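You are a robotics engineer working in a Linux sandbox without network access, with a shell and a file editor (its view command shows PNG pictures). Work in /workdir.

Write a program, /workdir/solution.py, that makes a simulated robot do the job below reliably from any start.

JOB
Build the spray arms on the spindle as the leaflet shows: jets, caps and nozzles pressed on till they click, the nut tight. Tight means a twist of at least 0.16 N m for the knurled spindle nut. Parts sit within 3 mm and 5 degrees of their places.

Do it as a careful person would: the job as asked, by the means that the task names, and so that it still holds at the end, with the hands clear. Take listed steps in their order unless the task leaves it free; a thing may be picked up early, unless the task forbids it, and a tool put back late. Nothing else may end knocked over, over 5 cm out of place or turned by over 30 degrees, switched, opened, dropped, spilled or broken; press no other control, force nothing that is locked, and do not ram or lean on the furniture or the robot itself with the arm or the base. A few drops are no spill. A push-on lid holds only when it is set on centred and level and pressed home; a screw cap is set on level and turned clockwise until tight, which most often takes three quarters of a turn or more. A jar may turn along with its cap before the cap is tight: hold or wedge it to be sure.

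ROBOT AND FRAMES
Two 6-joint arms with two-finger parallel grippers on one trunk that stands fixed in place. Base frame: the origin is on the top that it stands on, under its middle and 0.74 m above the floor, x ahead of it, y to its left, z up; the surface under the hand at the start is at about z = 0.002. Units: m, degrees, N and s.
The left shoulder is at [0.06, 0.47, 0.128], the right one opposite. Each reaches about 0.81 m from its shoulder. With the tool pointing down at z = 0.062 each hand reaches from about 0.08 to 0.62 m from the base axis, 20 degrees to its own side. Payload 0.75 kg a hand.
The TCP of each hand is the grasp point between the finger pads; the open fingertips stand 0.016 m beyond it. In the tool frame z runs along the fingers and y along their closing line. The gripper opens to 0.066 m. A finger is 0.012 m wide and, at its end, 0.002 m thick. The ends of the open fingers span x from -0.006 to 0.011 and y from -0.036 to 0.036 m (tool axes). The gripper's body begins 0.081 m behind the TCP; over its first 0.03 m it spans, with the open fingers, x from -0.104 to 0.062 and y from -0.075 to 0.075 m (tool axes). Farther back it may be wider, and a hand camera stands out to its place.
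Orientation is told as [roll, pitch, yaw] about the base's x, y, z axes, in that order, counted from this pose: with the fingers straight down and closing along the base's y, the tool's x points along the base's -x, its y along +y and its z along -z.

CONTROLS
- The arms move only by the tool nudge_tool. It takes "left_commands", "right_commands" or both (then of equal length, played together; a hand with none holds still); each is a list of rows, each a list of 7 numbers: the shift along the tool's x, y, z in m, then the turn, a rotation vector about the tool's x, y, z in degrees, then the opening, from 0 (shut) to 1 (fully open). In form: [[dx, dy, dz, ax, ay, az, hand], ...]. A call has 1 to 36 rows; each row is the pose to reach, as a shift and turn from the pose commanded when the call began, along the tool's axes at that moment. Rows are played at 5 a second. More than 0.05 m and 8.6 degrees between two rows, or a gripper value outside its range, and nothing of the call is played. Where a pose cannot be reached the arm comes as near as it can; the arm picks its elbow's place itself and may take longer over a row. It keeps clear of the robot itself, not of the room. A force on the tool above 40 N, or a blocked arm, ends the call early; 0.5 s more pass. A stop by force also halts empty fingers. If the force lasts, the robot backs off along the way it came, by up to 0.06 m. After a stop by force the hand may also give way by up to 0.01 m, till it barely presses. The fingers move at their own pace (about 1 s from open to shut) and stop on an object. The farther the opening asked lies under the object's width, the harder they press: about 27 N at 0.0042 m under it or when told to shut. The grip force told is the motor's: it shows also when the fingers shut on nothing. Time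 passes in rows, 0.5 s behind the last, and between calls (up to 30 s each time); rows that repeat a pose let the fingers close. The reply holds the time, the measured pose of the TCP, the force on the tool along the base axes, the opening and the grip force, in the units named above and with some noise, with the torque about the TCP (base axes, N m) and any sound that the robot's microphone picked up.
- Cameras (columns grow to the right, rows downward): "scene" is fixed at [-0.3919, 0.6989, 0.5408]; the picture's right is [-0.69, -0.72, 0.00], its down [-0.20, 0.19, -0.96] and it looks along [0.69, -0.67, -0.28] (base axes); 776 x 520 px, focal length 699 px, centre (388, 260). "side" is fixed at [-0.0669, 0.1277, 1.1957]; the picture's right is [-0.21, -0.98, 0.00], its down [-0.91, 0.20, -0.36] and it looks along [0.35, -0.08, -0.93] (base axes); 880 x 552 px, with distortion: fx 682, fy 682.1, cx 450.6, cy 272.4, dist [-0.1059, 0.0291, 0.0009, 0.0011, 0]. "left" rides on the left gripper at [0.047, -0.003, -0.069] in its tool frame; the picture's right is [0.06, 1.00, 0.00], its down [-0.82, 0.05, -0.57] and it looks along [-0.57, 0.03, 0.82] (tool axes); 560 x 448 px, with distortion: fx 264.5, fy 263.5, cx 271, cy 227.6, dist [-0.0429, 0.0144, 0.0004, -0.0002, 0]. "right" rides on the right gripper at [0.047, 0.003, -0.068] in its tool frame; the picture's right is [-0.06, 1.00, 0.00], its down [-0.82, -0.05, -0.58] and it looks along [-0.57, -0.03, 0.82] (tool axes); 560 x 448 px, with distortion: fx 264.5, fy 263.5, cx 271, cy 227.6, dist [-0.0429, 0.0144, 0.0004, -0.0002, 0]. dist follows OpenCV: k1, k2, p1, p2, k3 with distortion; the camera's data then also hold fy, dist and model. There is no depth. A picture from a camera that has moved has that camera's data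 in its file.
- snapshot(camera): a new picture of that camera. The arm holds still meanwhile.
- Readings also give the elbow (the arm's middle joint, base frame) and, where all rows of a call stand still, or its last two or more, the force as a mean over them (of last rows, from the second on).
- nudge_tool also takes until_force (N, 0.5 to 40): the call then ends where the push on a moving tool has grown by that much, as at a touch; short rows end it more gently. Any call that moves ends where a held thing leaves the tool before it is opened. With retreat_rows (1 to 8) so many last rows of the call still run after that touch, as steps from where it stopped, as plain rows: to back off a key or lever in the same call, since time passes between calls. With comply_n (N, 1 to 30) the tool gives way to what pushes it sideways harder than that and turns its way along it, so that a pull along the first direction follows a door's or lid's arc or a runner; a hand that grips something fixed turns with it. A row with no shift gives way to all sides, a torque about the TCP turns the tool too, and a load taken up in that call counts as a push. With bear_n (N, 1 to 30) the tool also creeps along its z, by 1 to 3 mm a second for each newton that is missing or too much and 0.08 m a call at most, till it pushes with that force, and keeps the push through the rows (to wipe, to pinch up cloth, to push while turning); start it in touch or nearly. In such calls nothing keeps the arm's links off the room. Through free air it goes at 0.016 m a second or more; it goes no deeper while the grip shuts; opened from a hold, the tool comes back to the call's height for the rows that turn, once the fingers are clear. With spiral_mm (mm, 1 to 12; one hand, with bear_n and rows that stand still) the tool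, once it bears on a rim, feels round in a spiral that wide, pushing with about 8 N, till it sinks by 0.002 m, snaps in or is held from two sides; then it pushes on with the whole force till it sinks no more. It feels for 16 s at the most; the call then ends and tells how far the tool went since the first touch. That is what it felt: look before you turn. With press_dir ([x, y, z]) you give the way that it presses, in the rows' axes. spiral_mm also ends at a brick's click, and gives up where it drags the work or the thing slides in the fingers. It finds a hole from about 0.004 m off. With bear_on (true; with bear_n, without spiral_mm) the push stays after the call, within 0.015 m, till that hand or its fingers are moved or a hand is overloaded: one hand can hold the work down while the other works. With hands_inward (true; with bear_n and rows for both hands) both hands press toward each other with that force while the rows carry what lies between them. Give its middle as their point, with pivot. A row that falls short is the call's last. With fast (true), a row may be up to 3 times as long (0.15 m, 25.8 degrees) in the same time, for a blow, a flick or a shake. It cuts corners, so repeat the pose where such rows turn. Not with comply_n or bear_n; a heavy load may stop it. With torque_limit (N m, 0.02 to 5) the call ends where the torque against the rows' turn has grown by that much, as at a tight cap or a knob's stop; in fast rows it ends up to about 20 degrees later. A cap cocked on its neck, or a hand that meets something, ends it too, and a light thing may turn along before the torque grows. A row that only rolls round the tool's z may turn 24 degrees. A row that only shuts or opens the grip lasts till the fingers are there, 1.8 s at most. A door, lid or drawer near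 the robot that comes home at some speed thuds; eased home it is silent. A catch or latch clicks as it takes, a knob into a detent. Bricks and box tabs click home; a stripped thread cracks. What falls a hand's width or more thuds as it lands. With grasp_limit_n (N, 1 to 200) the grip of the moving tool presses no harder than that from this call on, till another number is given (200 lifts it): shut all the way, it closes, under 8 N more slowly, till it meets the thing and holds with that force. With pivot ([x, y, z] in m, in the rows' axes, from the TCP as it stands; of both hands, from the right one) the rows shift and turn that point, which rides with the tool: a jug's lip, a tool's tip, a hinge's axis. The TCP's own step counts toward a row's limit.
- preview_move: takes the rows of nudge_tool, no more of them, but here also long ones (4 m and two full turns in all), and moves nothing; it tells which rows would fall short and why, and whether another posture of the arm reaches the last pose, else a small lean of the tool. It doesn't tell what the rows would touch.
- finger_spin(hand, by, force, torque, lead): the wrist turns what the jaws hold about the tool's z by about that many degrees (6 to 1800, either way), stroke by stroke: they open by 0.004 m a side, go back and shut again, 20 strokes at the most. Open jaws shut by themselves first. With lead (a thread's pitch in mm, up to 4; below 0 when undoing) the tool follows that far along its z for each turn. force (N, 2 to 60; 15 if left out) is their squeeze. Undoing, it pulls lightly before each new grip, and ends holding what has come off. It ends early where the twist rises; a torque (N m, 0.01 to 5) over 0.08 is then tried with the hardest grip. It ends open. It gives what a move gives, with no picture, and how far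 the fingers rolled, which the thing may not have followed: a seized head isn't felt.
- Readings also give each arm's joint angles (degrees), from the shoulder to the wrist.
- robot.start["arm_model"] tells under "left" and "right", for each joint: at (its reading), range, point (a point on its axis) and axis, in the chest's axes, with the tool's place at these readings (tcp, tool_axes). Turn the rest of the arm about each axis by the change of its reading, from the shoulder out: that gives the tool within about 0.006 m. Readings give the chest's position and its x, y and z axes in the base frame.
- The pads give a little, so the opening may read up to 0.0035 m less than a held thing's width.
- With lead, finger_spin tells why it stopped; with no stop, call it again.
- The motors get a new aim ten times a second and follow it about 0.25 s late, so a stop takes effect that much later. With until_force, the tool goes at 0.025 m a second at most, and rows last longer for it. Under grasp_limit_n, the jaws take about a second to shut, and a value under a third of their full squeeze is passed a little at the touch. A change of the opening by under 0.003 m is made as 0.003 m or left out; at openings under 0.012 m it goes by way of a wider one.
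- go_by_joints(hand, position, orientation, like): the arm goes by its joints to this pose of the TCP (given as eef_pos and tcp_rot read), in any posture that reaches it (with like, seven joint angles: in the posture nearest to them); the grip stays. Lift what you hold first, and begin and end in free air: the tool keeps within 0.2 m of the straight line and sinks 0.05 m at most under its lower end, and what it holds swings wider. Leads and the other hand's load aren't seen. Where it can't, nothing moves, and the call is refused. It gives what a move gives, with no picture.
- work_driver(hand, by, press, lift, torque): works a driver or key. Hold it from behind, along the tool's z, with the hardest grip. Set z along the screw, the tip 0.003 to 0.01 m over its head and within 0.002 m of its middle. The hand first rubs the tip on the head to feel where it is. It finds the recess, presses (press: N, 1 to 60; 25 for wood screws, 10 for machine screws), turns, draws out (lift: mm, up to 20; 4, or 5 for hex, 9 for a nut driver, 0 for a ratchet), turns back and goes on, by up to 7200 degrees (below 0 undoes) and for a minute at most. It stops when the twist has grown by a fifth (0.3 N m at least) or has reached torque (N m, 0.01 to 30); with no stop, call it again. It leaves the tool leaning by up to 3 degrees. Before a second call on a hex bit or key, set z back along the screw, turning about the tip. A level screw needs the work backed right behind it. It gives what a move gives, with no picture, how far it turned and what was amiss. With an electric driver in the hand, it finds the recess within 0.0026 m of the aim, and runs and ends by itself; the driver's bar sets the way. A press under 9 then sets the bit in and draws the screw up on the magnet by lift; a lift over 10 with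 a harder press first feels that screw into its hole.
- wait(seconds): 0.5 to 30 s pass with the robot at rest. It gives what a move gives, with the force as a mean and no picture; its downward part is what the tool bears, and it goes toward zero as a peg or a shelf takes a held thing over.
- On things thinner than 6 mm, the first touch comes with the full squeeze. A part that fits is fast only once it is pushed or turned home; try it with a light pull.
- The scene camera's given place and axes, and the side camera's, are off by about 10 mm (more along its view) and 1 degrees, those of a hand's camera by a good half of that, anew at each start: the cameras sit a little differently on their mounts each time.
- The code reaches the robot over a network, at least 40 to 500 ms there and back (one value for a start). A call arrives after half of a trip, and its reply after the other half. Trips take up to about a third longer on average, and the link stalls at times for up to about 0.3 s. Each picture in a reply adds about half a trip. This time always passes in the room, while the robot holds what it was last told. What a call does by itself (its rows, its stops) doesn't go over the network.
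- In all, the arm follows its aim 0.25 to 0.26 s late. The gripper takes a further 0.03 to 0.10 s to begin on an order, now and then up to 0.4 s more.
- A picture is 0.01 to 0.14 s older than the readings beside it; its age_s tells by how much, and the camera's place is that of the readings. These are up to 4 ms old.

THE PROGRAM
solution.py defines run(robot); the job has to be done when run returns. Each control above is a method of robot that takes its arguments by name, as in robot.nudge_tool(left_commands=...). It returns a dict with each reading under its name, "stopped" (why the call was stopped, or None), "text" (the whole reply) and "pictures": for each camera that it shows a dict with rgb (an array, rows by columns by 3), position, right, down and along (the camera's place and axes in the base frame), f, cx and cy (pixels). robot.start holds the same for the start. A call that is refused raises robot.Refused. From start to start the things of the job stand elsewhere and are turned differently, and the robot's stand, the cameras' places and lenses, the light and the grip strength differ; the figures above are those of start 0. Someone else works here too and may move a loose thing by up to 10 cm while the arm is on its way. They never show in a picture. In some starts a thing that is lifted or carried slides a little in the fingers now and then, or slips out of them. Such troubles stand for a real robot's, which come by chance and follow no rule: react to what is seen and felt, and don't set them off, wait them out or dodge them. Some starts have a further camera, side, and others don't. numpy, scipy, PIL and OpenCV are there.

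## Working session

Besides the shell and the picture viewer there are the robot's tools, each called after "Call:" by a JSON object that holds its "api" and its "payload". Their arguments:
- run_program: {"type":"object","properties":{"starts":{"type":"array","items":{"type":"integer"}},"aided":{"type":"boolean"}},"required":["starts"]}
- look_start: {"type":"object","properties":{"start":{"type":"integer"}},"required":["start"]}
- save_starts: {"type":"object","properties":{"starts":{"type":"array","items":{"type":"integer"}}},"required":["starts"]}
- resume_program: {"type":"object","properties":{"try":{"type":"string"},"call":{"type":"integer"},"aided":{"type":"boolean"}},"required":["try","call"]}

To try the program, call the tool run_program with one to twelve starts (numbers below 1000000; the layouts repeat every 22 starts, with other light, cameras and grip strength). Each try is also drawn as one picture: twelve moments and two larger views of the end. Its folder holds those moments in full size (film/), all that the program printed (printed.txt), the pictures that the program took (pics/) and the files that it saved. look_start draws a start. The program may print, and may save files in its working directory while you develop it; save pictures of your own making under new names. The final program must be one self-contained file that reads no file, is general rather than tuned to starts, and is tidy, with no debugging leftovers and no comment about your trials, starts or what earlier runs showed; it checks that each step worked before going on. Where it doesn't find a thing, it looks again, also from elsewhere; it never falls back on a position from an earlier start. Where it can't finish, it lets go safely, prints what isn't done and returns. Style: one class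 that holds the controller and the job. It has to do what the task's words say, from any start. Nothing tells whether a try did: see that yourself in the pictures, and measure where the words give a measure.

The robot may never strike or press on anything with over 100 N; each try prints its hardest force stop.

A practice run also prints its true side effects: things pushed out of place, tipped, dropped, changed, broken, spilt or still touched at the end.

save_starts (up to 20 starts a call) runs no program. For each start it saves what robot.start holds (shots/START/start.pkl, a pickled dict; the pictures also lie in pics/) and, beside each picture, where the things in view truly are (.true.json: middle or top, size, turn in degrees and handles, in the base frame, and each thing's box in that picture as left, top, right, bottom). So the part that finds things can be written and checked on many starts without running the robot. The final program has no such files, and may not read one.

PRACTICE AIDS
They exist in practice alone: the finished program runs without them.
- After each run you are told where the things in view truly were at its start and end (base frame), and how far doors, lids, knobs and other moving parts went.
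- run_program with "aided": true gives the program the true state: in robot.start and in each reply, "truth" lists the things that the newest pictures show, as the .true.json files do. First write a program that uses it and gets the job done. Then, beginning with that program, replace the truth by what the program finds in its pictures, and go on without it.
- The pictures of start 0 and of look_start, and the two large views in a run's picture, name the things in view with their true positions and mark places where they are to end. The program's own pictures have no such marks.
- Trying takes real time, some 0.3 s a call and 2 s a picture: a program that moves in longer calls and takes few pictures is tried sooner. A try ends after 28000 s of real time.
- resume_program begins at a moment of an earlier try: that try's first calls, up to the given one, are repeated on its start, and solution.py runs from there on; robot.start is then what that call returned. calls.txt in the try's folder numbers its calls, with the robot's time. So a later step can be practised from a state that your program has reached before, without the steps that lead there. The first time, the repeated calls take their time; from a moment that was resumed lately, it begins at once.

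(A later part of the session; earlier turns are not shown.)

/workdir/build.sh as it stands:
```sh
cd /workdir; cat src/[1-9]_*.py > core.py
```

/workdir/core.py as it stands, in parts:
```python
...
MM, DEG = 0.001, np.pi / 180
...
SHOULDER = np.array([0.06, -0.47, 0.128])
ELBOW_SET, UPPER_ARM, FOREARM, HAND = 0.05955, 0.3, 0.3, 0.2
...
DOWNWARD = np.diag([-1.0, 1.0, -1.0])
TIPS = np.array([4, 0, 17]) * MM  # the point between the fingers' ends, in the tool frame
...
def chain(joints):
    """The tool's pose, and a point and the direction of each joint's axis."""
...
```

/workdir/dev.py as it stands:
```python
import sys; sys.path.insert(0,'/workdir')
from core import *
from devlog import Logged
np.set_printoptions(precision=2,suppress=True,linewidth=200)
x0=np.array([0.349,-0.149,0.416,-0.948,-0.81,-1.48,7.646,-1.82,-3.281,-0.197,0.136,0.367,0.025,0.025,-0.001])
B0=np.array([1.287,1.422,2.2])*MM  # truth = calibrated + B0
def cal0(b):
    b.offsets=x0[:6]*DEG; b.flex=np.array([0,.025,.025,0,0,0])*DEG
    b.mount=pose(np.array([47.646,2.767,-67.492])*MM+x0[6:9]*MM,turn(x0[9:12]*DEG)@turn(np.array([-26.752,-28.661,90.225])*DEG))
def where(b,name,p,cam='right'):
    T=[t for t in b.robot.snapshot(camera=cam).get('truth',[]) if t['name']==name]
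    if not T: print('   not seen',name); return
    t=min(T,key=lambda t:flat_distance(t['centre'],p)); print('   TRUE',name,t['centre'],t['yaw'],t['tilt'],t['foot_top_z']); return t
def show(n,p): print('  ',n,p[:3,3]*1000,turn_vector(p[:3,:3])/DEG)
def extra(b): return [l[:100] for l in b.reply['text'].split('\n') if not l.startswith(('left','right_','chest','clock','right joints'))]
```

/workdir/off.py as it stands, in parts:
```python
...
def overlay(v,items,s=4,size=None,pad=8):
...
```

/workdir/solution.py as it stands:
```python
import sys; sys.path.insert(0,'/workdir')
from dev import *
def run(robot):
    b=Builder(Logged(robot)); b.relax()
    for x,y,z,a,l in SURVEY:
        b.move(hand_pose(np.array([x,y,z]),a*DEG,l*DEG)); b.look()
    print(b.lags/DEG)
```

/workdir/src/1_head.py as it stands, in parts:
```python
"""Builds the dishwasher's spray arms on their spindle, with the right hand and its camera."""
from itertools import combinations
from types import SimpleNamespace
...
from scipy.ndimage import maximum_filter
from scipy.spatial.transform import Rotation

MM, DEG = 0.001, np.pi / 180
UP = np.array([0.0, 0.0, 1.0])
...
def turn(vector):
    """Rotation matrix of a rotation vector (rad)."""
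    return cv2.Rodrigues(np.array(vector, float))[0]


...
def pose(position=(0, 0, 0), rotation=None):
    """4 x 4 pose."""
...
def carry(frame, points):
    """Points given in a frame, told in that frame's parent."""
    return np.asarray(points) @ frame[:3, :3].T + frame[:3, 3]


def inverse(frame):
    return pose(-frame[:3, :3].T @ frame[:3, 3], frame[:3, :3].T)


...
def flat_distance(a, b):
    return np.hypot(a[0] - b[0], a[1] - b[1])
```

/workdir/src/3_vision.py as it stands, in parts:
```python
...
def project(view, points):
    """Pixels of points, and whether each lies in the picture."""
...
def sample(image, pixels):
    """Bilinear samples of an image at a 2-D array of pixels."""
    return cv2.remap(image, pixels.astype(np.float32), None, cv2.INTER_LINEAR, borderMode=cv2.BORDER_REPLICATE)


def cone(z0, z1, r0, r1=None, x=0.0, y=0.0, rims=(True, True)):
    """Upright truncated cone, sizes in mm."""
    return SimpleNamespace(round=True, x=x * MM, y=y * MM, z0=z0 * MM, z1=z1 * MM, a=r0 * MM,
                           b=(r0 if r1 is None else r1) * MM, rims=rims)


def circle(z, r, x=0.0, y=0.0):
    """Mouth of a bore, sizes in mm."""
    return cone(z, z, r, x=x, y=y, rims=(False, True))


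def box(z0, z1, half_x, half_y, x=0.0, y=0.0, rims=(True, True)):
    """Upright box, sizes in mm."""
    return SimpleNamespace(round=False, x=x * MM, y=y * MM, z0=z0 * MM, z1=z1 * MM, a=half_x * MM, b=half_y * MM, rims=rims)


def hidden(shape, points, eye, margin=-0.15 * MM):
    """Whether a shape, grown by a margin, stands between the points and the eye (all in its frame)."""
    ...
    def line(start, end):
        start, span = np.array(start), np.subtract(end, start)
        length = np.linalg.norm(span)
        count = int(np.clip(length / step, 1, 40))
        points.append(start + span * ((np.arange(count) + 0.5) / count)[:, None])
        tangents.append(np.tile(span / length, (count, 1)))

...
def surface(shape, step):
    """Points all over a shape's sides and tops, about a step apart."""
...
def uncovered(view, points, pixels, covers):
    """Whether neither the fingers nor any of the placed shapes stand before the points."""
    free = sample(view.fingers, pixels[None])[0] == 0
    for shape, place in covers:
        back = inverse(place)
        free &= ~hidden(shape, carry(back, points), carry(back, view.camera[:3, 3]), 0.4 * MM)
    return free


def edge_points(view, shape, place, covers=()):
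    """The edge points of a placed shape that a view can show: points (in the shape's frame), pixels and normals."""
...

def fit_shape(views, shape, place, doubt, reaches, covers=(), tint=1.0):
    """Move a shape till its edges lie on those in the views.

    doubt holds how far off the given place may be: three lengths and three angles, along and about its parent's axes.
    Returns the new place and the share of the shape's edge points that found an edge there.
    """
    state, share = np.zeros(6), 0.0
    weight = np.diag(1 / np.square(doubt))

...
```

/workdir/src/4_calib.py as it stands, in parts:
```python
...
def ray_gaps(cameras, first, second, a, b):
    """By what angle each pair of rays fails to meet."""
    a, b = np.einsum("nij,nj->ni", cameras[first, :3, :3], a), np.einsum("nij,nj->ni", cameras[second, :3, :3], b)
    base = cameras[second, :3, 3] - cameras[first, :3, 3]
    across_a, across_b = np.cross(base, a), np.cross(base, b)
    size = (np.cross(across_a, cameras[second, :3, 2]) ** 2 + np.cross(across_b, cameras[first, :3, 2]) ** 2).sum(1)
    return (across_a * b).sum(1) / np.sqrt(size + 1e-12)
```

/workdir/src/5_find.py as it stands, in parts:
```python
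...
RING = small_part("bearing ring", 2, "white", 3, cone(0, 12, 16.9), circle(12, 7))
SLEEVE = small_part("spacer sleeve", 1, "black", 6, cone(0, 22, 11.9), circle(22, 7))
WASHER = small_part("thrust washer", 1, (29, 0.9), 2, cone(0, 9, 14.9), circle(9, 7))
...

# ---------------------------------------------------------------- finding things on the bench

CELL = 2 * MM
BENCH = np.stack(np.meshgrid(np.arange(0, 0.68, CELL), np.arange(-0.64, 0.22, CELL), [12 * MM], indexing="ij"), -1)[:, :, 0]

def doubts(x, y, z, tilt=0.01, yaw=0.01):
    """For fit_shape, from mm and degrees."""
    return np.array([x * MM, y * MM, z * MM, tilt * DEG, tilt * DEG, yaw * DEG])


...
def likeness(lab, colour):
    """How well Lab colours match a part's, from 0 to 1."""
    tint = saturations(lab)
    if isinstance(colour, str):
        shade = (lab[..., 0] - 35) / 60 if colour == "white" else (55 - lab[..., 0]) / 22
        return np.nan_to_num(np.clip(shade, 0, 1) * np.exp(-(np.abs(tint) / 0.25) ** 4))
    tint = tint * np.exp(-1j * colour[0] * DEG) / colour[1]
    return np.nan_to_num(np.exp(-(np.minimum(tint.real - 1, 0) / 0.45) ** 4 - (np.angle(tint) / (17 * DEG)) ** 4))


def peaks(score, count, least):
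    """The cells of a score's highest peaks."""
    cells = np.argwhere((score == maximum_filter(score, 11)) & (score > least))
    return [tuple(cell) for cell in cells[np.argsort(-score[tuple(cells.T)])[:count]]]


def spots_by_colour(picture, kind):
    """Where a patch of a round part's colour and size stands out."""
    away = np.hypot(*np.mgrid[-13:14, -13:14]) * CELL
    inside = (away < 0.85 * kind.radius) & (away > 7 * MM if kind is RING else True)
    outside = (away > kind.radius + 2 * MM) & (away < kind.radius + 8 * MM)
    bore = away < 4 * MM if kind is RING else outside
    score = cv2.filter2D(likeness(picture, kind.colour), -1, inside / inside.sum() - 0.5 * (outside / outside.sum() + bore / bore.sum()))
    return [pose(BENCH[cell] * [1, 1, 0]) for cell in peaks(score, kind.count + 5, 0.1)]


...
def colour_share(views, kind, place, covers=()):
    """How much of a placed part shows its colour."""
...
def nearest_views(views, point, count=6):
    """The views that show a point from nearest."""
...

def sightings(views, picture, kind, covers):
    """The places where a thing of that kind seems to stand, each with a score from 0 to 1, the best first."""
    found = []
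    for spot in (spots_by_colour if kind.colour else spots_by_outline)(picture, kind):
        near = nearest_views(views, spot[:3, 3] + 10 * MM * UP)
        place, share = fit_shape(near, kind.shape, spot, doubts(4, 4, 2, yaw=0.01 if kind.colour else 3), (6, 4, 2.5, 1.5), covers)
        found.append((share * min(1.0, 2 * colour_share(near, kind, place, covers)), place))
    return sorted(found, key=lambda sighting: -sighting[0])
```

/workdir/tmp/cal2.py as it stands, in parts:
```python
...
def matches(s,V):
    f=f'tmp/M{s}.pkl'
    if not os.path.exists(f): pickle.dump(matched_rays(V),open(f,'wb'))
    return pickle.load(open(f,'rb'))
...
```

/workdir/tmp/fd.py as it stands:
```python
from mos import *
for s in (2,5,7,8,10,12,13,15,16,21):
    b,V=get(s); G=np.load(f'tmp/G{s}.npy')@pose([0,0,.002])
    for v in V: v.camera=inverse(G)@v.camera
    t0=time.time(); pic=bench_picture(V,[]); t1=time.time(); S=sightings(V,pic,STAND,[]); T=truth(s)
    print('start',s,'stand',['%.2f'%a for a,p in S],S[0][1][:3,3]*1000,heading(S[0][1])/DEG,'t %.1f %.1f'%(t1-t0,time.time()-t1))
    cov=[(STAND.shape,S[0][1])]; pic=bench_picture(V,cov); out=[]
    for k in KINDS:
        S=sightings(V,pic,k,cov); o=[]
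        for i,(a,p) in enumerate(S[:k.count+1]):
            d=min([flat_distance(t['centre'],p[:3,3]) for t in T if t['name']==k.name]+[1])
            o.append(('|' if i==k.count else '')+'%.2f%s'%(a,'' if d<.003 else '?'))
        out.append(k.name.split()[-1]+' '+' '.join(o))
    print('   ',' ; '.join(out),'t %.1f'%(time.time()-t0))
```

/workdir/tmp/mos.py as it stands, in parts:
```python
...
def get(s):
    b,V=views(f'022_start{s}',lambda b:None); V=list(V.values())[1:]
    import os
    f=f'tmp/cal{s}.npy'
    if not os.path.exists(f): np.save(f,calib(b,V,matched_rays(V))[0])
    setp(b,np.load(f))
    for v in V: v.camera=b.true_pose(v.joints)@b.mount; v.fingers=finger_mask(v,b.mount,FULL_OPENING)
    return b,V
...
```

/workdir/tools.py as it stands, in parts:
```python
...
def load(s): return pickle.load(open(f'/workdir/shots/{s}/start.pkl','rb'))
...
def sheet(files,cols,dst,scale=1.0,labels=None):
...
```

View /workdir/tmp/a.png

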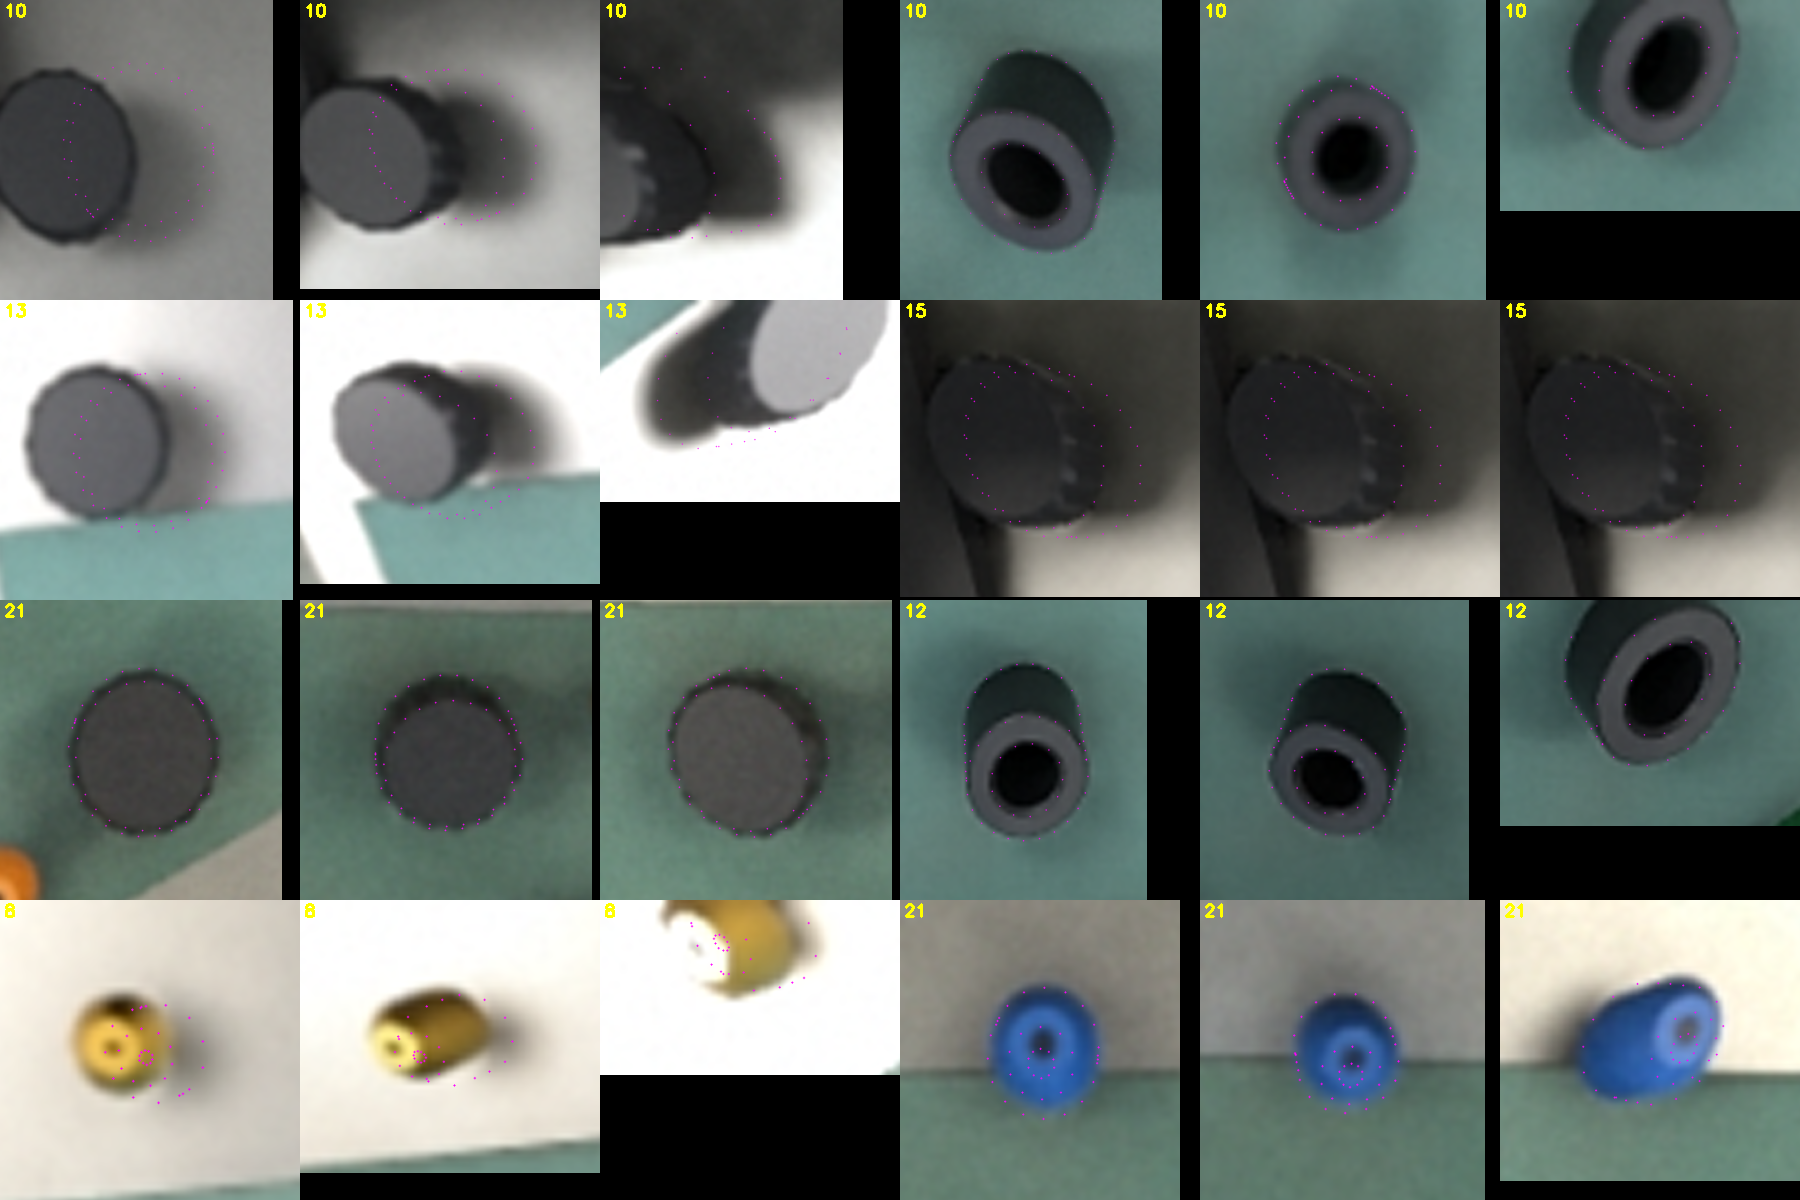

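```bash
cd /workdir; python3 - <<'E'
from tools import *
I=[];N=[]
for s in range(1,13):
    p=load(s)['pictures']['scene']; im=p['rgb'][:,:,::-1].copy()
    R=np.array([p['right'],p['down'],p['along']])
    def uv(X): Y=R@(np.array(X)-p['position']); return tuple(np.int32([p['f']*Y[0]/Y[2]+p['cx'],p['f']*Y[1]/Y[2]+p['cy']]))
    for z in np.arange(0,.5,.05):
        cv2.circle(im,uv([0,0,z]),3,(0,0,255),-1); cv2.circle(im,uv([.06,-.47,z]),3,(0,255,0),-1)
    I.append(im); N.append(f"{s} {np.round(p['position'],2)}")
sheet(I,4,'tmp/a.png',.62,N)
E
```

```text
(no output)
```

View /workdir/tmp/a.png

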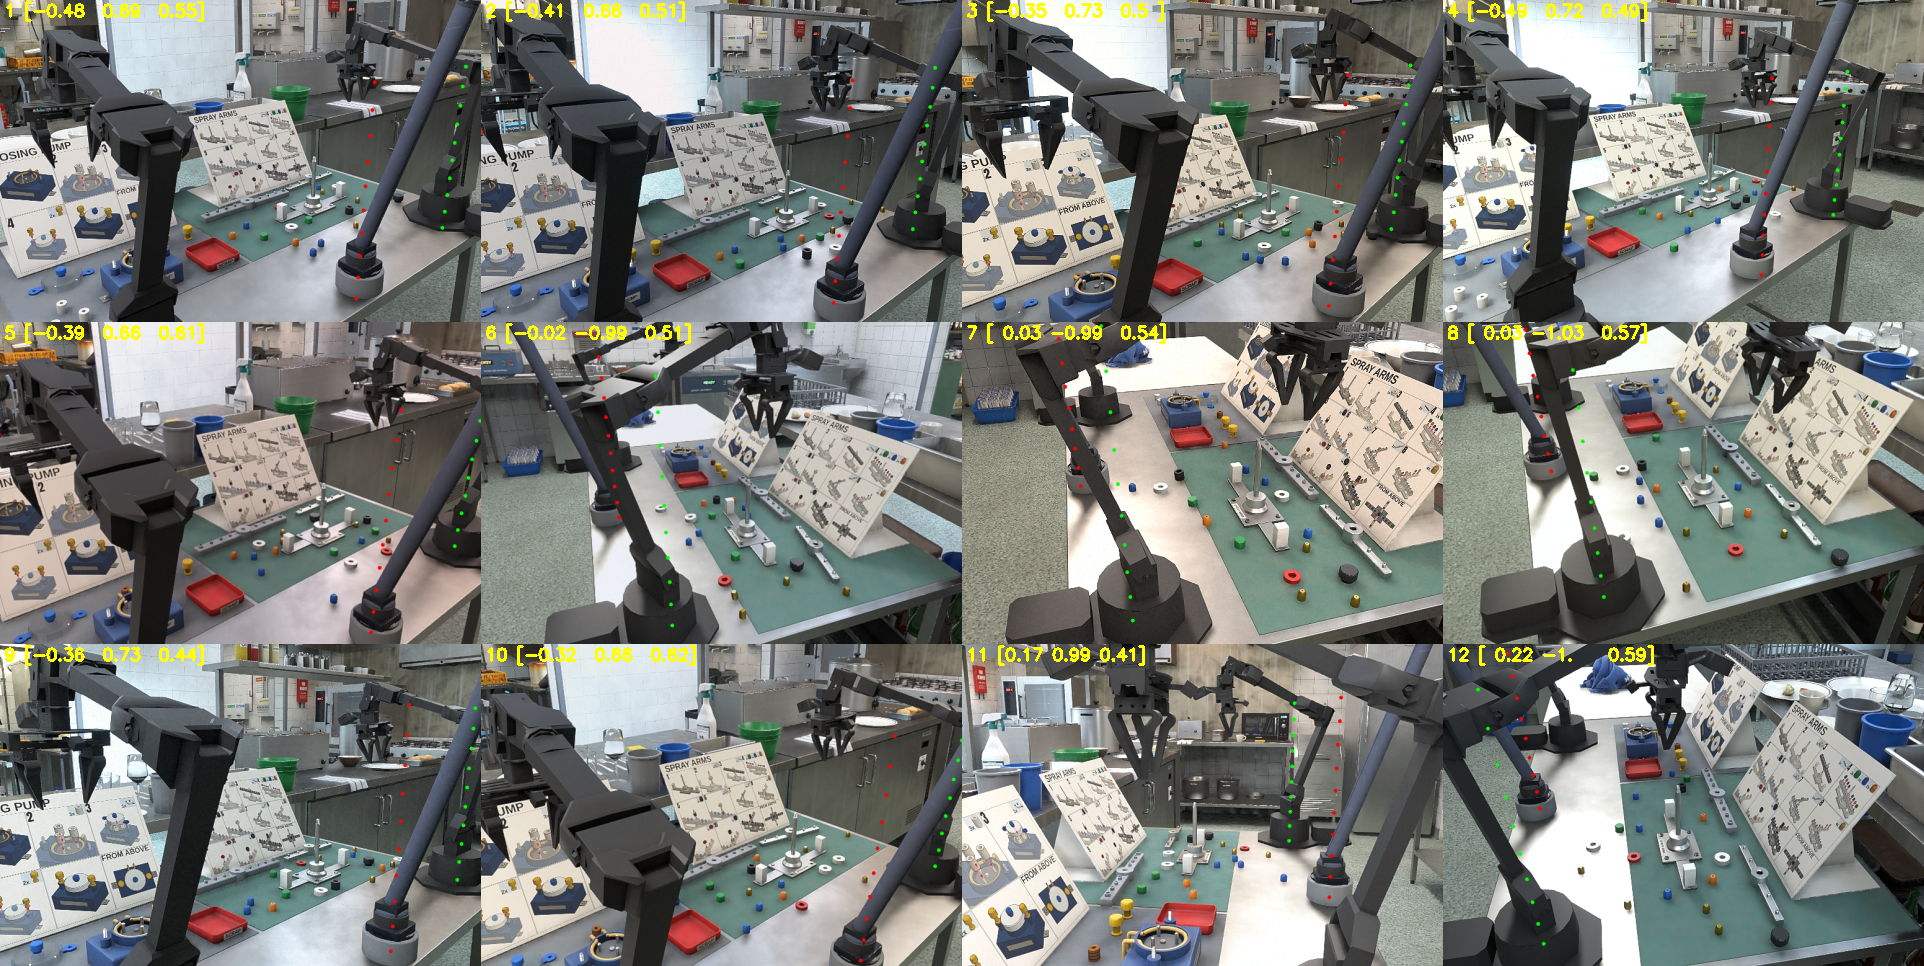

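```bash
cd /workdir; python3 - <<'E'
s=open('/workdir/src/3_vision.py').read()
s=s.replace('''def fit_shape(''','''def slide_shape(views, shape, place, span, covers=()):
    """The place, shifted level by up to span, at which most of a shape's edge points lie on edges."""
    shifts = np.mgrid[-10:11, -10:11].reshape(2, -1).T * span / 10
    score = np.zeros(len(shifts))
    for view in views:
        points, pixels, normals = edge_points(view, shape, place, covers)
        if len(points) < 4:
            continue
        slopes = np.array([project(view, carry(place, points) + MM * unit)[0] - pixels for unit in np.eye(3)[:2]]) / MM
        shifted = pixels + np.tensordot(shifts, slopes, 1)
        reach = max(1.0, 0.06 * span * np.abs(slopes).max()) * normals
        along = reach[:, ::-1] * [1, -1]
        across, lengthwise = (np.linalg.norm(sample(view.lab, shifted + step) - sample(view.lab, shifted - step), axis=2)
                              for step in (reach, along))
        score += ((across - lengthwise) / (across + lengthwise + 6)).mean(1)
    return pose([*shifts[np.argmax(score - 1e-3 * np.linalg.norm(shifts, axis=1))], 0]) @ place


def fit_shape(''')
open('/workdir/src/3_vision.py','w').write(s)
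s=open('/workdir/src/5_find.py').read()
s=s.replace('''np.exp(-(np.abs(tint) / 0.25) ** 4))''','''np.exp(-(np.abs(tint) / 0.18) ** 4))''')
s=s.replace('''    return [pose(BENCH[cell] * [1, 1, 0]) for cell in peaks(score, kind.count + 5, 0.1)]''','''    return [pose(BENCH[cell] * [1, 1, 0]) for cell in peaks(score * FREE_BENCH, kind.count + 10, 0.08)]''')
s=s.replace('''

def doubts(''','''FREE_BENCH = (np.linalg.norm(BENCH - SHOULDER * [1, 1, 0], axis=2) > 0.11) & (np.linalg.norm(BENCH, axis=2) > 0.07)


def doubts(''')
s=s.replace('''        place, share = fit_shape(near, kind.shape, spot, doubts(4, 4, 2, yaw=0.01 if kind.colour else 3), (6, 4, 2.5, 1.5), covers)
        found.append((share * min(1.0, 2 * colour_share(near, kind, place, covers)), place))
    return sorted(found, key=lambda sighting: -sighting[0])''','''        place = slide_shape(near, kind.shape, spot, 15 * MM, covers)
        doubt = doubts(2, 2, 1, tilt=5) if kind.colour else doubts(2, 2, 2, tilt=0.5, yaw=3)
        place, share = fit_shape(near, kind.shape, place, doubt, (3, 2, 1.5) if kind.colour else (6, 4, 2.5, 1.5), covers)
        found.append((share * min(1.0, 2 * colour_share(near, kind, place, covers), 0.5 + 0.25 * len(near)), place))
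    found.sort(key=lambda sighting: -sighting[0])
    return [(score, place) for k, (score, place) in enumerate(found)
            if all(flat_distance(place[:3, 3], other[:3, 3]) > kind.radius for _, other in found[:k])]''')
open('/workdir/src/5_find.py','w').write(s)
E
sh build.sh; python3 tmp/fd.py
```

```text
start 2 stand ['0.78', '0.25', '0.19', '0.16', '0.14'] [ 342.   -230.01    0.06] 0.03532063313899676 t 0.5 1.9
    arm 0.78 |0.43? ; arm 0.71 |0.27? ; ring 0.70 0.66 |0.32? ; washer 0.61 |0.34? ; nut 0.84? |0.26? ; sleeve 0.80 |0.35? ; cap 0.83 0.76 ; jet 0.85 0.82 ; jet 0.87 0.84 0.83 0.68 |0.17? ; nozzle 0.78? 0.73 0.69? 0.65 |0.37? t 8.4
start 5 stand ['0.84', '0.20', '0.19'] [ 341.86 -230.4    -0.76] -0.0001982146453108189 t 0.4 1.5
    arm 0.85 |0.50? ; arm 0.80 |0.30? ; ring 0.82 0.76 |0.36? ; washer 0.82 |0.35? ; nut 0.87? |0.31? ; sleeve 0.91 |0.33? ; cap 0.85 0.80 ; jet 0.97 0.92 ; jet 0.94 0.92 0.90 0.89 |0.06? ; nozzle 0.98 0.96? 0.96? 0.92 |0.43? t 8.4
start 7 stand ['0.81', '0.22', '0.11'] [ 342.12 -230.12    0.21] 0.02783998391135814 t 0.4 1.7
    arm 0.77 |0.47? ; arm 0.73 |0.28? ; ring 0.75 0.68 |0.34? ; washer 0.69 |0.35? ; nut 0.87? |0.32? ; sleeve 0.88 |0.28? ; cap 0.81 0.80 ; jet 0.90 0.88 ; jet 0.92 0.91 0.88 0.85 |0.04? ; nozzle 0.90 0.90? 0.80 0.66? |0.44? t 8.5
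start 8 stand ['0.82', '0.21', '0.17'] [ 342.2  -230.18   -0.2 ] 0.049539423772179056 t 0.4 2.0
    arm 0.84 |0.40? ; arm 0.80 |0.28? ; ring 0.76 0.67 |0.35? ; washer 0.75 |0.33? ; nut 0.90? |0.35? ; sleeve 0.90 |0.30? ; cap 0.92 0.82 ; jet 0.96 0.90 ; jet 0.92 0.91 0.89 0.89 ; nozzle 0.96 0.95? 0.93 0.81? |0.38? t 9.0
start 10 stand ['0.84', '0.17', '0.17'] [ 342.23 -230.13    0.09] 0.05029734146421081 t 0.4 1.9
    arm 0.82 |0.48? ; arm 0.73 |0.27? ; ring 0.80 0.76 |0.31? ; washer 0.82 |0.33? ; nut 0.78? |0.27? ; sleeve 0.87 |0.37? ; cap 0.88 0.88 ; jet 0.90 0.89 ; jet 0.94 0.92 0.88 0.82 |0.04? ; nozzle 0.92 0.89 0.89? 0.83? |0.36? t 8.7
start 12 stand ['0.79', '0.21', '0.21'] [ 342.52 -229.69    0.14] 0.06756426032380847 t 0.3 1.9
    arm 0.84 |0.30? ; arm 0.81 |0.34? ; ring 0.83 0.74 |0.33? ; washer 0.80 |0.39? ; nut 0.89? |0.34? ; sleeve 0.84 |0.28? ; cap 0.80 0.68 ; jet 0.92 0.87 ; jet 0.88 0.88 0.80 0.79 |0.05? ; nozzle 0.94 0.93? 0.85 0.82? |0.42? t 8.0
start 13 stand ['0.78', '0.20', '0.15', '0.15'] [ 341.98 -230.      0.03] 0.02170200527518817 t 0.4 1.9
    arm 0.76 |0.47? ; arm 0.68 |0.29? ; ring 0.58 0.55 |0.35? ; washer 0.65 |0.28? ; nut 0.60? |0.30? ; sleeve 0.75 |0.26? ; cap 0.87 0.84 ; jet 0.85 0.84 ; jet 0.88 0.88 0.87 0.83 |0.04? ; nozzle 0.89? 0.81? 0.79 0.78 |0.39? t 8.9
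start 15 stand ['0.86', '0.22', '0.20', '0.18'] [ 342.36 -230.24   -0.11] -0.029177471793862104 t 0.3 1.9
    arm 0.86 |0.49? ; arm 0.80 |0.31? ; ring 0.82 0.82 |0.40? ; washer 0.86 |0.40? ; nut 0.81? |0.29? ; sleeve 0.89 |0.34? ; cap 0.95 0.94 ; jet 0.94 0.93 ; jet 0.96 0.94 0.91 0.86 ; nozzle 0.98 0.97? 0.95 0.94? |0.45? t 7.7
start 16 stand ['0.82', '0.20', '0.15', '0.13'] [ 342.27 -230.02    0.1 ] 0.019507856115752384 t 0.4 1.8
    arm 0.84 |0.47? ; arm 0.79 |0.32? ; ring 0.78 0.72 |0.40? ; washer 0.78 |0.28? ; nut 0.89? |0.36? ; sleeve 0.90 |0.28? ; cap 0.94 0.91 ; jet 0.92 0.77 ; jet 0.95 0.92 0.91 0.89 |0.04? ; nozzle 0.98? 0.95 0.93 0.91? |0.42? t 7.9
start 21 stand ['0.83', '0.24', '0.12'] [ 342.35 -229.96   -0.5 ] -0.038109836065016306 t 0.3 1.7
    arm 0.82 |0.50? ; arm 0.77 |0.30? ; ring 0.79 0.66 |0.36? ; washer 0.72 |0.33? ; nut 0.88? |0.30? ; sleeve 0.88 |0.34? ; cap 0.91 0.85 ; jet 0.96 0.92 ; jet 0.95 0.94 0.87 0.85 ; nozzle 0.91? 0.87 0.77? 0.75 |0.32? t 7.9
```

```bash
cd /workdir
cat runs/019_start0/solution.py; cat runs/021_start0/solution.py; cut -c1-220 runs/021_start0/printed.txt | head -60
```

```text
import sys; sys.path.insert(0,'/workdir')
from exp import *
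def run(robot):
    b=Builder(Logged(robot)); cal0(b); b.opening=b.width; b.relax()
    H=pick(b,'thrust washer',[.236,-.405],up=.002); thread(b,'thrust washer',H,.142)
    H=pick(b,'nut',np.array([.4259,-.5276])+B0[:2],up=.008,dx=-.004); f=H[:3,3]; T=S+.166*UP
    def goal(z): return pose(S+z*UP)@inverse(H)
    b.move(lifted(b.tool,.2-b.tips[2]),goal(.195)); b.look(); b.settle(goal(.171),1*MM); H=held(b,'nut',H,b.look())
    def st(): return (carry(b.tool,f)-T)*1000
    for k in range(10):
        if st()[2]>1.5: ok=b.trim(f,T,.3*MM); print('   trim',ok,st())
        lag=b.sink(2.5*MM); print('   sink',st(),'lag %.1f'%(lag*1000),b.reply['right_ft_force'][2],extra(b))
        if lag>4*MM: break
    H=held(b,'nut',H,b.look()); print(b.robot.n)
    for k in range(3):
        b.note(b.robot.finger_spin(hand='right',by=720,force=15,torque=.25,lead=1.25)); print(st(),b.reply['clock'],b.width,[l for l in b.reply['text'].split('\n') if not l.startswith(('left','right_','chest','clock'))]); b.look(); where(b,'rinse arm',S)
import sys; sys.path.insert(0,'/workdir')
from exp import *
def run(robot):
    b=Builder(Logged(robot)); cal0(b); b.opening=0; b.relax()
    for a in [-90,-60,-40,-30,-20,-15,-10]+list(range(-6,70,3)):
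        ok=b.roll(a*DEG,10*DEG); print(a,'lag %.2f'%((b.aim[5]-b.joints[5])/DEG),b.reply['right_torque'][2],extra(b) or '')
-90 lag 0.37 0.04 
-60 lag 0.40 0.06 
-40 lag 0.40 0.08 
-30 lag 0.73 0.08 
-20 lag 0.68 0.06 
-15 lag 0.58 0.04 
-10 lag 0.88 0.1 
-6 lag 0.89 0.11 
-3 lag 0.93 0.11 
0 lag 1.65 0.16 
3 lag 1.66 0.22 
6 lag 1.78 0.28 
9 lag 2.03 0.31 
12 lag 2.25 0.34 
15 lag 2.56 0.36 
18 lag 2.42 0.37 
21 lag 3.14 0.45 
24 lag 2.71 0.41 
27 lag 3.22 0.45 
30 lag 3.98 0.65 
33 lag 4.63 0.77 
36 lag 4.50 0.69 
39 lag 4.36 0.71 
42 lag 3.99 0.66 
45 lag 3.85 0.59 
48 lag 3.56 0.53 
51 lag 2.74 0.43 
54 lag 2.40 0.39 
57 lag 3.10 0.49 
60 lag 4.06 0.6 
63 lag 4.69 0.77 
66 lag 5.61 0.9 
69 lag 4.09 0.7 
```

```bash
cd /workdir; cat runs/020_start0/solution.py; cut -c1-260 runs/020_start0/printed.txt | head -50; cut -c1-200 runs/015_start0/printed.txt | sed -n 1,45p
```

```text
import sys; sys.path.insert(0,'/workdir')
from exp import *
def run(robot):
    b=Builder(Logged(robot)); cal0(b); b.opening=0; b.relax(); P=pose([.342,-.2312,.1617]); H=inverse(b.tool)@P
    for k in range(14):
        a=b.joints[5]; near=P[2,3]<.1525
        for goal in ([165] if not near else np.arange(a/DEG+30,166,30)):
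            ok=b.roll(goal*DEG,(4 if near else 20)*DEG,torque_limit=.22)
            print(k,'rolled %.0f lag %.2f'%((b.joints[5]-a)/DEG,(b.aim[5]-b.joints[5])/DEG),b.reply['right_torque'],b.reply['right_ft_force'],b.width,extra(b))
            if not ok: break
        if not ok:
            b.note(b.robot.wait(seconds=1)); print(b.reply['right_torque'],b.joints[5]/DEG); b.relax()
        b.set_fingers(.042); b.roll(-150*DEG,22*DEG); v=b.look(); P,s=fit_shape([v],SH['nut'],P,D(1,1,2,.1,.1,.01),(6,4,2,1.5)); print('   nut',round(s,2),P[:3,3]*1000,(b.tool[:3,3]-P[:3,3])*1000,b.reply['clock'])
        if not ok: break
        b.settle(pose(P[:3,3]+.0245*UP,turn(heading(b.tool)*UP)@DOWNWARD),1*MM); b.set_fingers(0)
    where(b,'rinse arm',S)
0 rolled 122 lag 0.77 [0.28, 0.4, 0.04] [-1.7, -1.8, -6.0] 0.0299 []
   nut 0.82 [ 342.2  -231.45  161.52] [-0.87 -0.37 24.73] 508.4
1 rolled 314 lag 0.34 [-0.17, 0.46, 0.07] [7.5, 5.2, 0.7] 0.0306 []
   nut 0.79 [ 342.08 -231.47  160.66] [-2.23  0.31 24.38] 522.3
2 rolled 314 lag 0.93 [0.01, 0.24, 0.06] [-2.2, -1.8, 1.1] 0.0301 []
   nut 0.78 [ 342.21 -231.63  159.52] [ 0.64  0.93 24.57] 533.6
3 rolled 315 lag 0.48 [-0.24, 0.24, 0.06] [4.7, 4.9, 0.4] 0.0304 []
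   nut 0.78 [ 341.93 -231.52  158.24] [-1.16 -0.85 24.98] 545.6
4 rolled 314 lag 0.59 [-0.15, 0.24, 0.04] [5.0, 3.3, -1.0] 0.0301 []
   nut 0.81 [ 342.29 -231.41  157.37] [-1.35 -1.3  26.42] 558.9
5 rolled 314 lag 0.96 [-0.27, 0.38, 0.02] [4.4, 3.8, 6.6] 0.0304 []
   nut 0.81 [ 342.34 -231.31  156.26] [-0.64 -0.69 22.74] 571.0
6 rolled 314 lag 0.73 [-0.1, 0.37, 0.08] [8.1, 6.9, 0.0] 0.0301 []
   nut 0.78 [ 342.27 -231.48  155.34] [-2.14 -1.57 25.06] 584.6
7 rolled 172 lag 142.52 [0.04, -0.31, -0.27] [-0.7, 0.4, -1.3] 0.0304 ['stopped in row 11 (right hand): the torque grew by the amount asked; the commanded pose is now the m']
[-0.27, -0.09, -0.24] 22.382872261755214
   nut 0.76 [ 342.26 -231.64  154.51] [-1.18 -0.54 24.66] 601.0
   TRUE rinse arm [0.342, -0.23, 0.129] 0.0 1 [0.112, 0.146]
flushing cap
   TRUE flushing cap [0.281, -0.062, 0.01] -111.0 0 [0.002, 0.019]
   part 0.88 [280.59 -62.62   0.36] [-0.01 -0.01 -0.  ]
   hand0 [ 3.77  0.   19.97] [  0.06 179.99   0.16]
   held 0.8 [ 3.65 -0.43 19.93] [ -0.11   0.12 -57.3 ]
   held 0.8 [ 3.69 -0.46 19.85] [ -0.29   0.19 -57.29]
   stub (np.float64(0.66), np.float64(1.0)) [342.56 -85.37  77.71] -0.5307787567051853
   held 0.81 [ 3.68 -0.47 19.8 ] [ -0.13   0.24 -57.3 ]
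   stub (np.float64(0.7), np.float64(1.0)) [342.56 -85.12  77.96] -0.47535922764357763
   held 0.82 [ 3.74 -0.46 19.76] [ -0.14   0.22 -57.3 ]
   stub (np.float64(0.69), np.float64(1.0)) [342.82 -85.02  77.68] -0.5249102675027163
   all  (np.float64(0.59), np.float64(0.79)) [342.57 -85.24  77.88]
   trim True 1 [0.16 0.17 3.41]
   sink [0.22 0.09 1.52] lag -0.9 1.0 []
   trim True 0 [0.22 0.09 1.52]
   sink [-0.12 -0.18 -0.18] lag 0.2 2.2 []
   sink [-0.16 -0.36 -2.07] lag 0.8 4.0 []
   sink [ 0.05 -0.14 -5.76] lag -0.5 0.7 []
   sink [-0.19 -0.42 -7.25] lag 0.5 2.6 []
   held 0.79 [ 3.74 -0.44 19.72] [ -0.04   0.18 -57.3 ]
   bear 6 [ 0.04 -0.07 -7.52] [-5.8, -7.2, 9.0] []
   bear 10 [ 0.17  0.01 -7.62] [-3.1, -3.7, 13.7] []
   bear 14 [ 0.2   0.06 -8.71] [2.7, 1.5, 19.8] ['heard: snap']
   bear 18 [ 0.24  0.37 -9.02] [1.6, 0.5, 25.1] []
   bear 22 [  0.1    0.39 -10.71] [-0.8, -0.8, 25.7] []
   bear 26 [  0.09   0.49 -11.11] [0.0, 1.3, 33.1] []
   bear 30 [  0.26   0.57 -11.21] [-0.6, -0.8, 37.7] []
   held 0.67 [ 3.05 -0.46 18.62] [  0.21   0.17 -57.3 ]
   TRUE flushing cap [0.344, -0.084, 0.08] -111.0 0 [0.072, 0.089]
drive jet
   TRUE drive jet [0.211, -0.075, 0.009] 97.0 0 [0.0, 0.018]
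   part 0.67 [210.17 -75.84   0.16] [-0.02  0.04 -0.  ]
   hand0 [ 3.82  0.   19.42] [ -0.21 179.9   -0.38]
   held 0.59 [ 3.92 -0.38 19.42] [ -2.12  -0.15 -57.26]
   held 0.6 [ 3.86 -0.33 19.5 ] [ -1.88  -0.35 -57.26]
   stub (np.float64(0.57), np.float64(0.71)) [ 343.34 -119.2    77.14] -0.8410712135323914
   held 0.6 [ 3.82 -0.34 19.55] [ -1.9   -0.49 -57.26]
   stub (np.float64(0.56), np.float64(0.67)) [ 343.32 -119.19   77.03] -0.8537384509077027
   held 0.63 [ 3.79 -0.3  19.61] [ -1.88  -0.52 -57.26]
   stub (np.float64(0.55), np.float64(0.67)) [ 343.4  -119.07   77.14] -0.7720971329384297
   all  (np.float64(0.54), np.float64(0.57)) [ 343.25 -119.14   77.26]
   trim True 1 [0.14 0.42 4.4 ]
   sink [0.63 0.92 3.1 ] lag -0.3 2.7 []
   trim True 1 [0.1  0.27 2.91]
   sink [ 0.02 -0.    1.62] lag -0.5 3.2 []
```

```bash
cd /workdir; python3 - <<'E'
s=open('/workdir/src/3_vision.py').read()
s=s.replace('''    for shape, place in covers:
        back = inverse(place)
        free &= ~hidden(shape, carry''','''    for cover in covers:
        back = inverse(cover.place)
        free &= ~hidden(cover.shape, carry''').replace("any of the placed shapes stand","any of the covering things stand")
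open('/workdir/src/3_vision.py','w').write(s)
s=open('/workdir/src/5_find.py').read()
s=s.replace('''        for shape, place in covers:
            for solid in shape:
                if place[2, 3] + solid.z1 > 35 * MM:
                    pixels = project(view, carry(place, surface([solid], 1.0)))[0]
''','''        for cover in covers:
            for solid in cover.shape:
                if cover.place[2, 3] + solid.z1 > 35 * MM:
                    pixels = project(view, carry(cover.place, surface([solid], 1.0)))[0]
''')
s=s.replace('''

# ---------------------------------------------------------------- finding''','''

def thing(kind, place, shape=None):
    shape = shape or kind.shape
    return SimpleNamespace(kind=kind, place=place, shape=shape, points=surface(shape, 4 * MM))


def shifted(shape, y, z):
    return [SimpleNamespace(**{**vars(solid), "y": solid.y + y, "z0": solid.z0 + z, "z1": solid.z1 + z}) for solid in shape]


def tilt(place):
    return np.arccos(np.clip(place[2, 2], -1, 1))


# ---------------------------------------------------------------- finding''')
a=s.index('def sightings(')
s=s[:a]+'''def locate(views, kind, place, span, covers):
    """The true place of a thing that lies within span of a guess, and how sure that is, from 0 to 1."""
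    place = slide_shape(views, kind.shape, place, span, covers)
    if kind.colour is None:
        return fit_shape(views, kind.shape, place, doubts(2, 2, 2, tilt=0.5, yaw=3), (6, 4, 2.5, 1.5), covers)
    doubt = doubts(2, 2, 1, tilt=5, yaw=15 if 45 * DEG < tilt(place) < 135 * DEG else 0.01)
    place, share = fit_shape(views, kind.shape, place, doubt, (4, 2.5, 1.5, 1.5), covers)
    return place, share * min(1.0, 2 * colour_share(views, kind, place, covers))


def ways_to_lie(kind, spot):
    """The places that a fallen part may have at a spot: on its head, or on its side."""
    ways = [] if kind in (RING, WASHER, SLEEVE) else [pose(spot + kind.height * UP, DOWNWARD)]
    for yaw in np.arange(0, 360, 30) * DEG:
        rotation = turn(yaw * UP) @ turn([0, -np.pi / 2, 0])
        ways.append(pose(spot + kind.radius * UP - rotation[:, 2] * kind.height / 2, rotation))
    return ways


def sightings(views, picture, kind, covers, fallen=False):
    """The places where a thing of that kind seems to be, each with a score from 0 to 1, the best first."""
    found = []
    for spot in (spots_by_colour if kind.colour else spots_by_outline)(picture, kind):
        near = nearest_views(views, spot[:3, 3] + 10 * MM * UP, 4 if fallen else 6)
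        ways = [spot] + (ways_to_lie(kind, spot[:3, 3]) if fallen and kind.colour else [])
        place, score = max((locate(near, kind, way, 15 * MM, covers) for way in ways), key=lambda result: result[1])
        found.append((score * min(1.0, 0.5 + 0.25 * len(near)), place))
    found.sort(key=lambda sighting: -sighting[0])
    return [(score, place) for k, (score, place) in enumerate(found)
            if all(flat_distance(place[:3, 3], other[:3, 3]) > kind.radius for _, other in found[:k])]
'''
open('/workdir/src/5_find.py','w').write(s)
E
cat >> src/4_calib.py <<'E'


def meeting_points(cameras, first, second, a, b):
    """The points in the room at which pairs of rays meet at a fair angle."""
    good = np.abs(ray_gaps(cameras, first, second, a, b)) < 0.1 * DEG
    a, b = np.einsum("nij,nj->ni", cameras[first, :3, :3], a), np.einsum("nij,nj->ni", cameras[second, :3, :3], b)
    across = np.cross(a, b)
    depth = (np.cross(cameras[second, :3, 3] - cameras[first, :3, 3], b) * across).sum(1) / (across ** 2 + 1e-12).sum(1)
    good &= (depth > 0.05) & (np.linalg.norm(across, axis=1) > 0.12 * np.linalg.norm(a, axis=1) * np.linalg.norm(b, axis=1))
    return (cameras[first, :3, 3] + depth[:, None] * a)[good]
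E
cat > src/6_plan.py <<'E'


# ---------------------------------------------------------------- keeping clear

# The hand, in mm along the tool's axes; "back" counts from the fingers' ends.
FINGER_BACK, FINGER_FRONT, FINGER_REAR, FINGER_THICKNESS = np.array([[0, 55, 70, 98], [-1, -20, -27, -27], [9.5, 24, 30, 30],
                                                                     [2.5, 20, 23, 30]]) * MM
HAND_BLOCKS = np.array([[[-32, -78, 98], [32, 78, 135]], [[35, -18, 78], [64, 18, 120]],
                        [[-106, -28, 105], [0, 28, 180]], [[-35, -35, 135], [35, 35, 240]]]) * MM
ROBOT_BASES = np.vstack([surface([cone(0, 12, 108), cone(12, 90, 72)], 6 * MM) + SHOULDER * [1, 1, 0],
                         surface([cone(0, 100, 48), cone(100, 300, 25, x=-15)], 6 * MM)])


def leaflets(points):
    """Slabs in the place of the printed sheets that stand among these points."""
    points = points[(points[:, 2] > 0.03) & (points[:, 2] < 0.4) & (np.linalg.norm(points - SHOULDER, axis=1) < 1.1)]
    chance, found = np.random.default_rng(0), []
    while len(points) > 100 and len(found) < 3:
        trios = points[chance.integers(len(points), size=(300, 3))]
        normals = np.cross(trios[:, 1] - trios[:, 0], trios[:, 2] - trios[:, 0]) + 1e-12
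        normals /= np.linalg.norm(normals, axis=1, keepdims=True)
        within = np.abs(normals @ points.T - (normals * trios[:, 0]).sum(1, keepdims=True)) < 3 * MM
        members = np.flatnonzero(within[np.argmax(within.sum(1) * (np.abs(normals[:, 2]) < 0.9))])
        groups = connected_components(cKDTree(points[members]).sparse_distance_matrix(cKDTree(points[members]), 0.04))[1]
        sheet = points[members[groups == np.bincount(groups).argmax()]]
        if len(sheet) < 100:
            break
        normal = np.linalg.svd(sheet - sheet.mean(0), full_matrices=False)[2][2]
        normal *= np.sign(normal @ (SHOULDER - sheet[0]))
        level = np.cross(UP, normal) / np.linalg.norm(np.cross(UP, normal))
        frame = pose(sheet.mean(0), np.array([level, np.cross(normal, level), normal]).T)
        flat = carry(inverse(frame), sheet) / MM
        low, high = flat.min(0) - 10, flat.max(0) + [10, 25, 0]
        low[1] = -frame[2, 3] / frame[2, 1] / MM
        shape = [box(-30, 1, *(high - low)[:2] / 2, *(high + low)[:2] / 2)]
        found.append(SimpleNamespace(shape=shape, place=frame, points=surface(shape, 8 * MM)))
        points = points[cKDTree(sheet).query(points)[0] > 0.02]
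    return found


def block_gap(points, low, high):
    """Distance of the nearest point from a block; below zero inside it."""
    beyond = np.maximum(low - points, points - high)
    return (np.linalg.norm(np.maximum(beyond, 0), axis=1) + np.minimum(beyond.max(1), 0)).min(initial=1.0)


def hand_gap(points, tool, opening):
    """How far the hand at this pose keeps from the points, and its body from the bench."""
    local = carry(inverse(tool), points) * [1, 1, -1] + TIPS[2] * UP
    local = local[np.abs(local - 0.1 * UP).max(1) < 0.15]
    front, rear, thickness = (np.interp(local[:, 2], FINGER_BACK, size) for size in (FINGER_FRONT, FINGER_REAR, FINGER_THICKNESS))
    zero = 0 * front
    finger = block_gap(np.c_[local[:, 0], np.abs(local[:, 1]) - opening / 2, local[:, 2]],
                       np.c_[front, zero, zero], np.c_[rear, thickness, zero + FINGER_BACK[-1]])
    lowest = carry(tool, np.array([[-106, 0, -88], [64, 0, -61]]) * MM)[:, 2].min()
    return min(finger, lowest, *(block_gap(local, *block) for block in HAND_BLOCKS))


def forearm_gap(points, joints):
    elbow, wrist = chain(joints)[1][[2, 4]]
    shares = np.clip((points - elbow) @ (wrist - elbow) / FOREARM ** 2, 0, 1)
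    return np.linalg.norm(points - elbow - shares[:, None] * (wrist - elbow), axis=1).min(initial=1.0) - 30 * MM
E
sed -i 's/^from scipy.spatial.transform/from scipy.sparse.csgraph import connected_components\nfrom scipy.spatial import cKDTree\nfrom scipy.spatial.transform/; s/^from itertools/import time\nfrom itertools/' src/1_head.py
sh build.sh
cat > tmp/lf.py <<'E'
from cal2 import *
I=[]
for s in (2,5,7,8,10,12,13,15,16,21):
    b,V=get(s); M=matches(s,V); G=np.load(f'tmp/G{s}.npy')@pose([0,0,.002])
    for v in V: v.camera=inverse(G)@v.camera
    t=time.time(); P=meeting_points(np.array([v.camera for v in V]),*M); L=leaflets(P); print(s,len(P),'t %.1f'%(time.time()-t))
    for l in L:
        b_=l.shape[0]; C=carry(l.place,np.array([[b_.x-b_.a,b_.y-b_.b,0],[b_.x+b_.a,b_.y+b_.b,0]])); print('   ',np.round(C*1000).tolist(),l.place[:3,2])
    if s in(5,16): I+=[overlay(V[k],[(l.shape,l.place) for l in L],1,None,600) for k in (13,14,19)]
sheet(I,3,'tmp/a.png')
E
python3 tmp/lf.py
```

```text
2 11078 t 5.1
    [[526.0, -19.0, 0.0], [681.0, -461.0, 281.0]] [-0.87  0.01  0.5 ]
5 6614 t 1.3
    [[521.0, -48.0, 0.0], [698.0, -461.0, 282.0]] [-0.86 -0.03  0.5 ]
7 12298 t 7.8
    [[518.0, -9.0, 0.0], [684.0, -429.0, 284.0]] [-0.87 -0.    0.5 ]
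8 10141 t 3.5
    [[533.0, -5.0, 0.0], [695.0, -431.0, 279.0]] [-0.87  0.    0.5 ]
10 11491 t 5.6
    [[526.0, -16.0, 0.0], [688.0, -449.0, 284.0]] [-0.87  0.    0.5 ]
12 5496 t 0.8
    [[528.0, -13.0, 0.0], [694.0, -435.0, 284.0]] [-0.87 -0.    0.5 ]
13 9206 t 3.0
    [[530.0, -6.0, -0.0], [692.0, -444.0, 279.0]] [-0.86  0.    0.5 ]
15 9204 t 4.0
    [[530.0, -21.0, 0.0], [693.0, -441.0, 283.0]] [-0.87  0.    0.5 ]
16 10139 t 4.1
    [[529.0, -8.0, 0.0], [693.0, -440.0, 285.0]] [-0.87 -0.    0.5 ]
21 11599 t 6.1
    [[519.0, -13.0, 0.0], [679.0, -450.0, 280.0]] [-0.87  0.    0.5 ]
```

```bash
cd /workdir; cat > tmp/lf2.py <<'E'
from cal2 import *
I=[]
for s in (2,5,12,16):
    b,V=get(s); M=matches(s,V); G=np.load(f'tmp/G{s}.npy')@pose([0,0,.002])
    for v in V: v.camera=inverse(G)@v.camera
    P=meeting_points(np.array([v.camera for v in V]),*M); P=P[(P[:,2]>.02)&(P[:,0]<.9)]
    d=(P[:,0]-.53)*.866-P[:,2]*.5; im=np.zeros((400,950,3),np.uint8)
    for p,e in zip(P,d): cv2.circle(im,(int(450-p[1]*1000),int(399-p[2]*1150)),1,(0,255,0) if abs(e)<.02 else (0,0,255),-1)
    for y in range(-5,5): cv2.line(im,(450-y*100,390),(450-y*100,399),(255,255,255))
    I.append(im)
sheet(I,2,'tmp/a.png')
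E
python3 tmp/lf2.py
```

```text
(no output)
```

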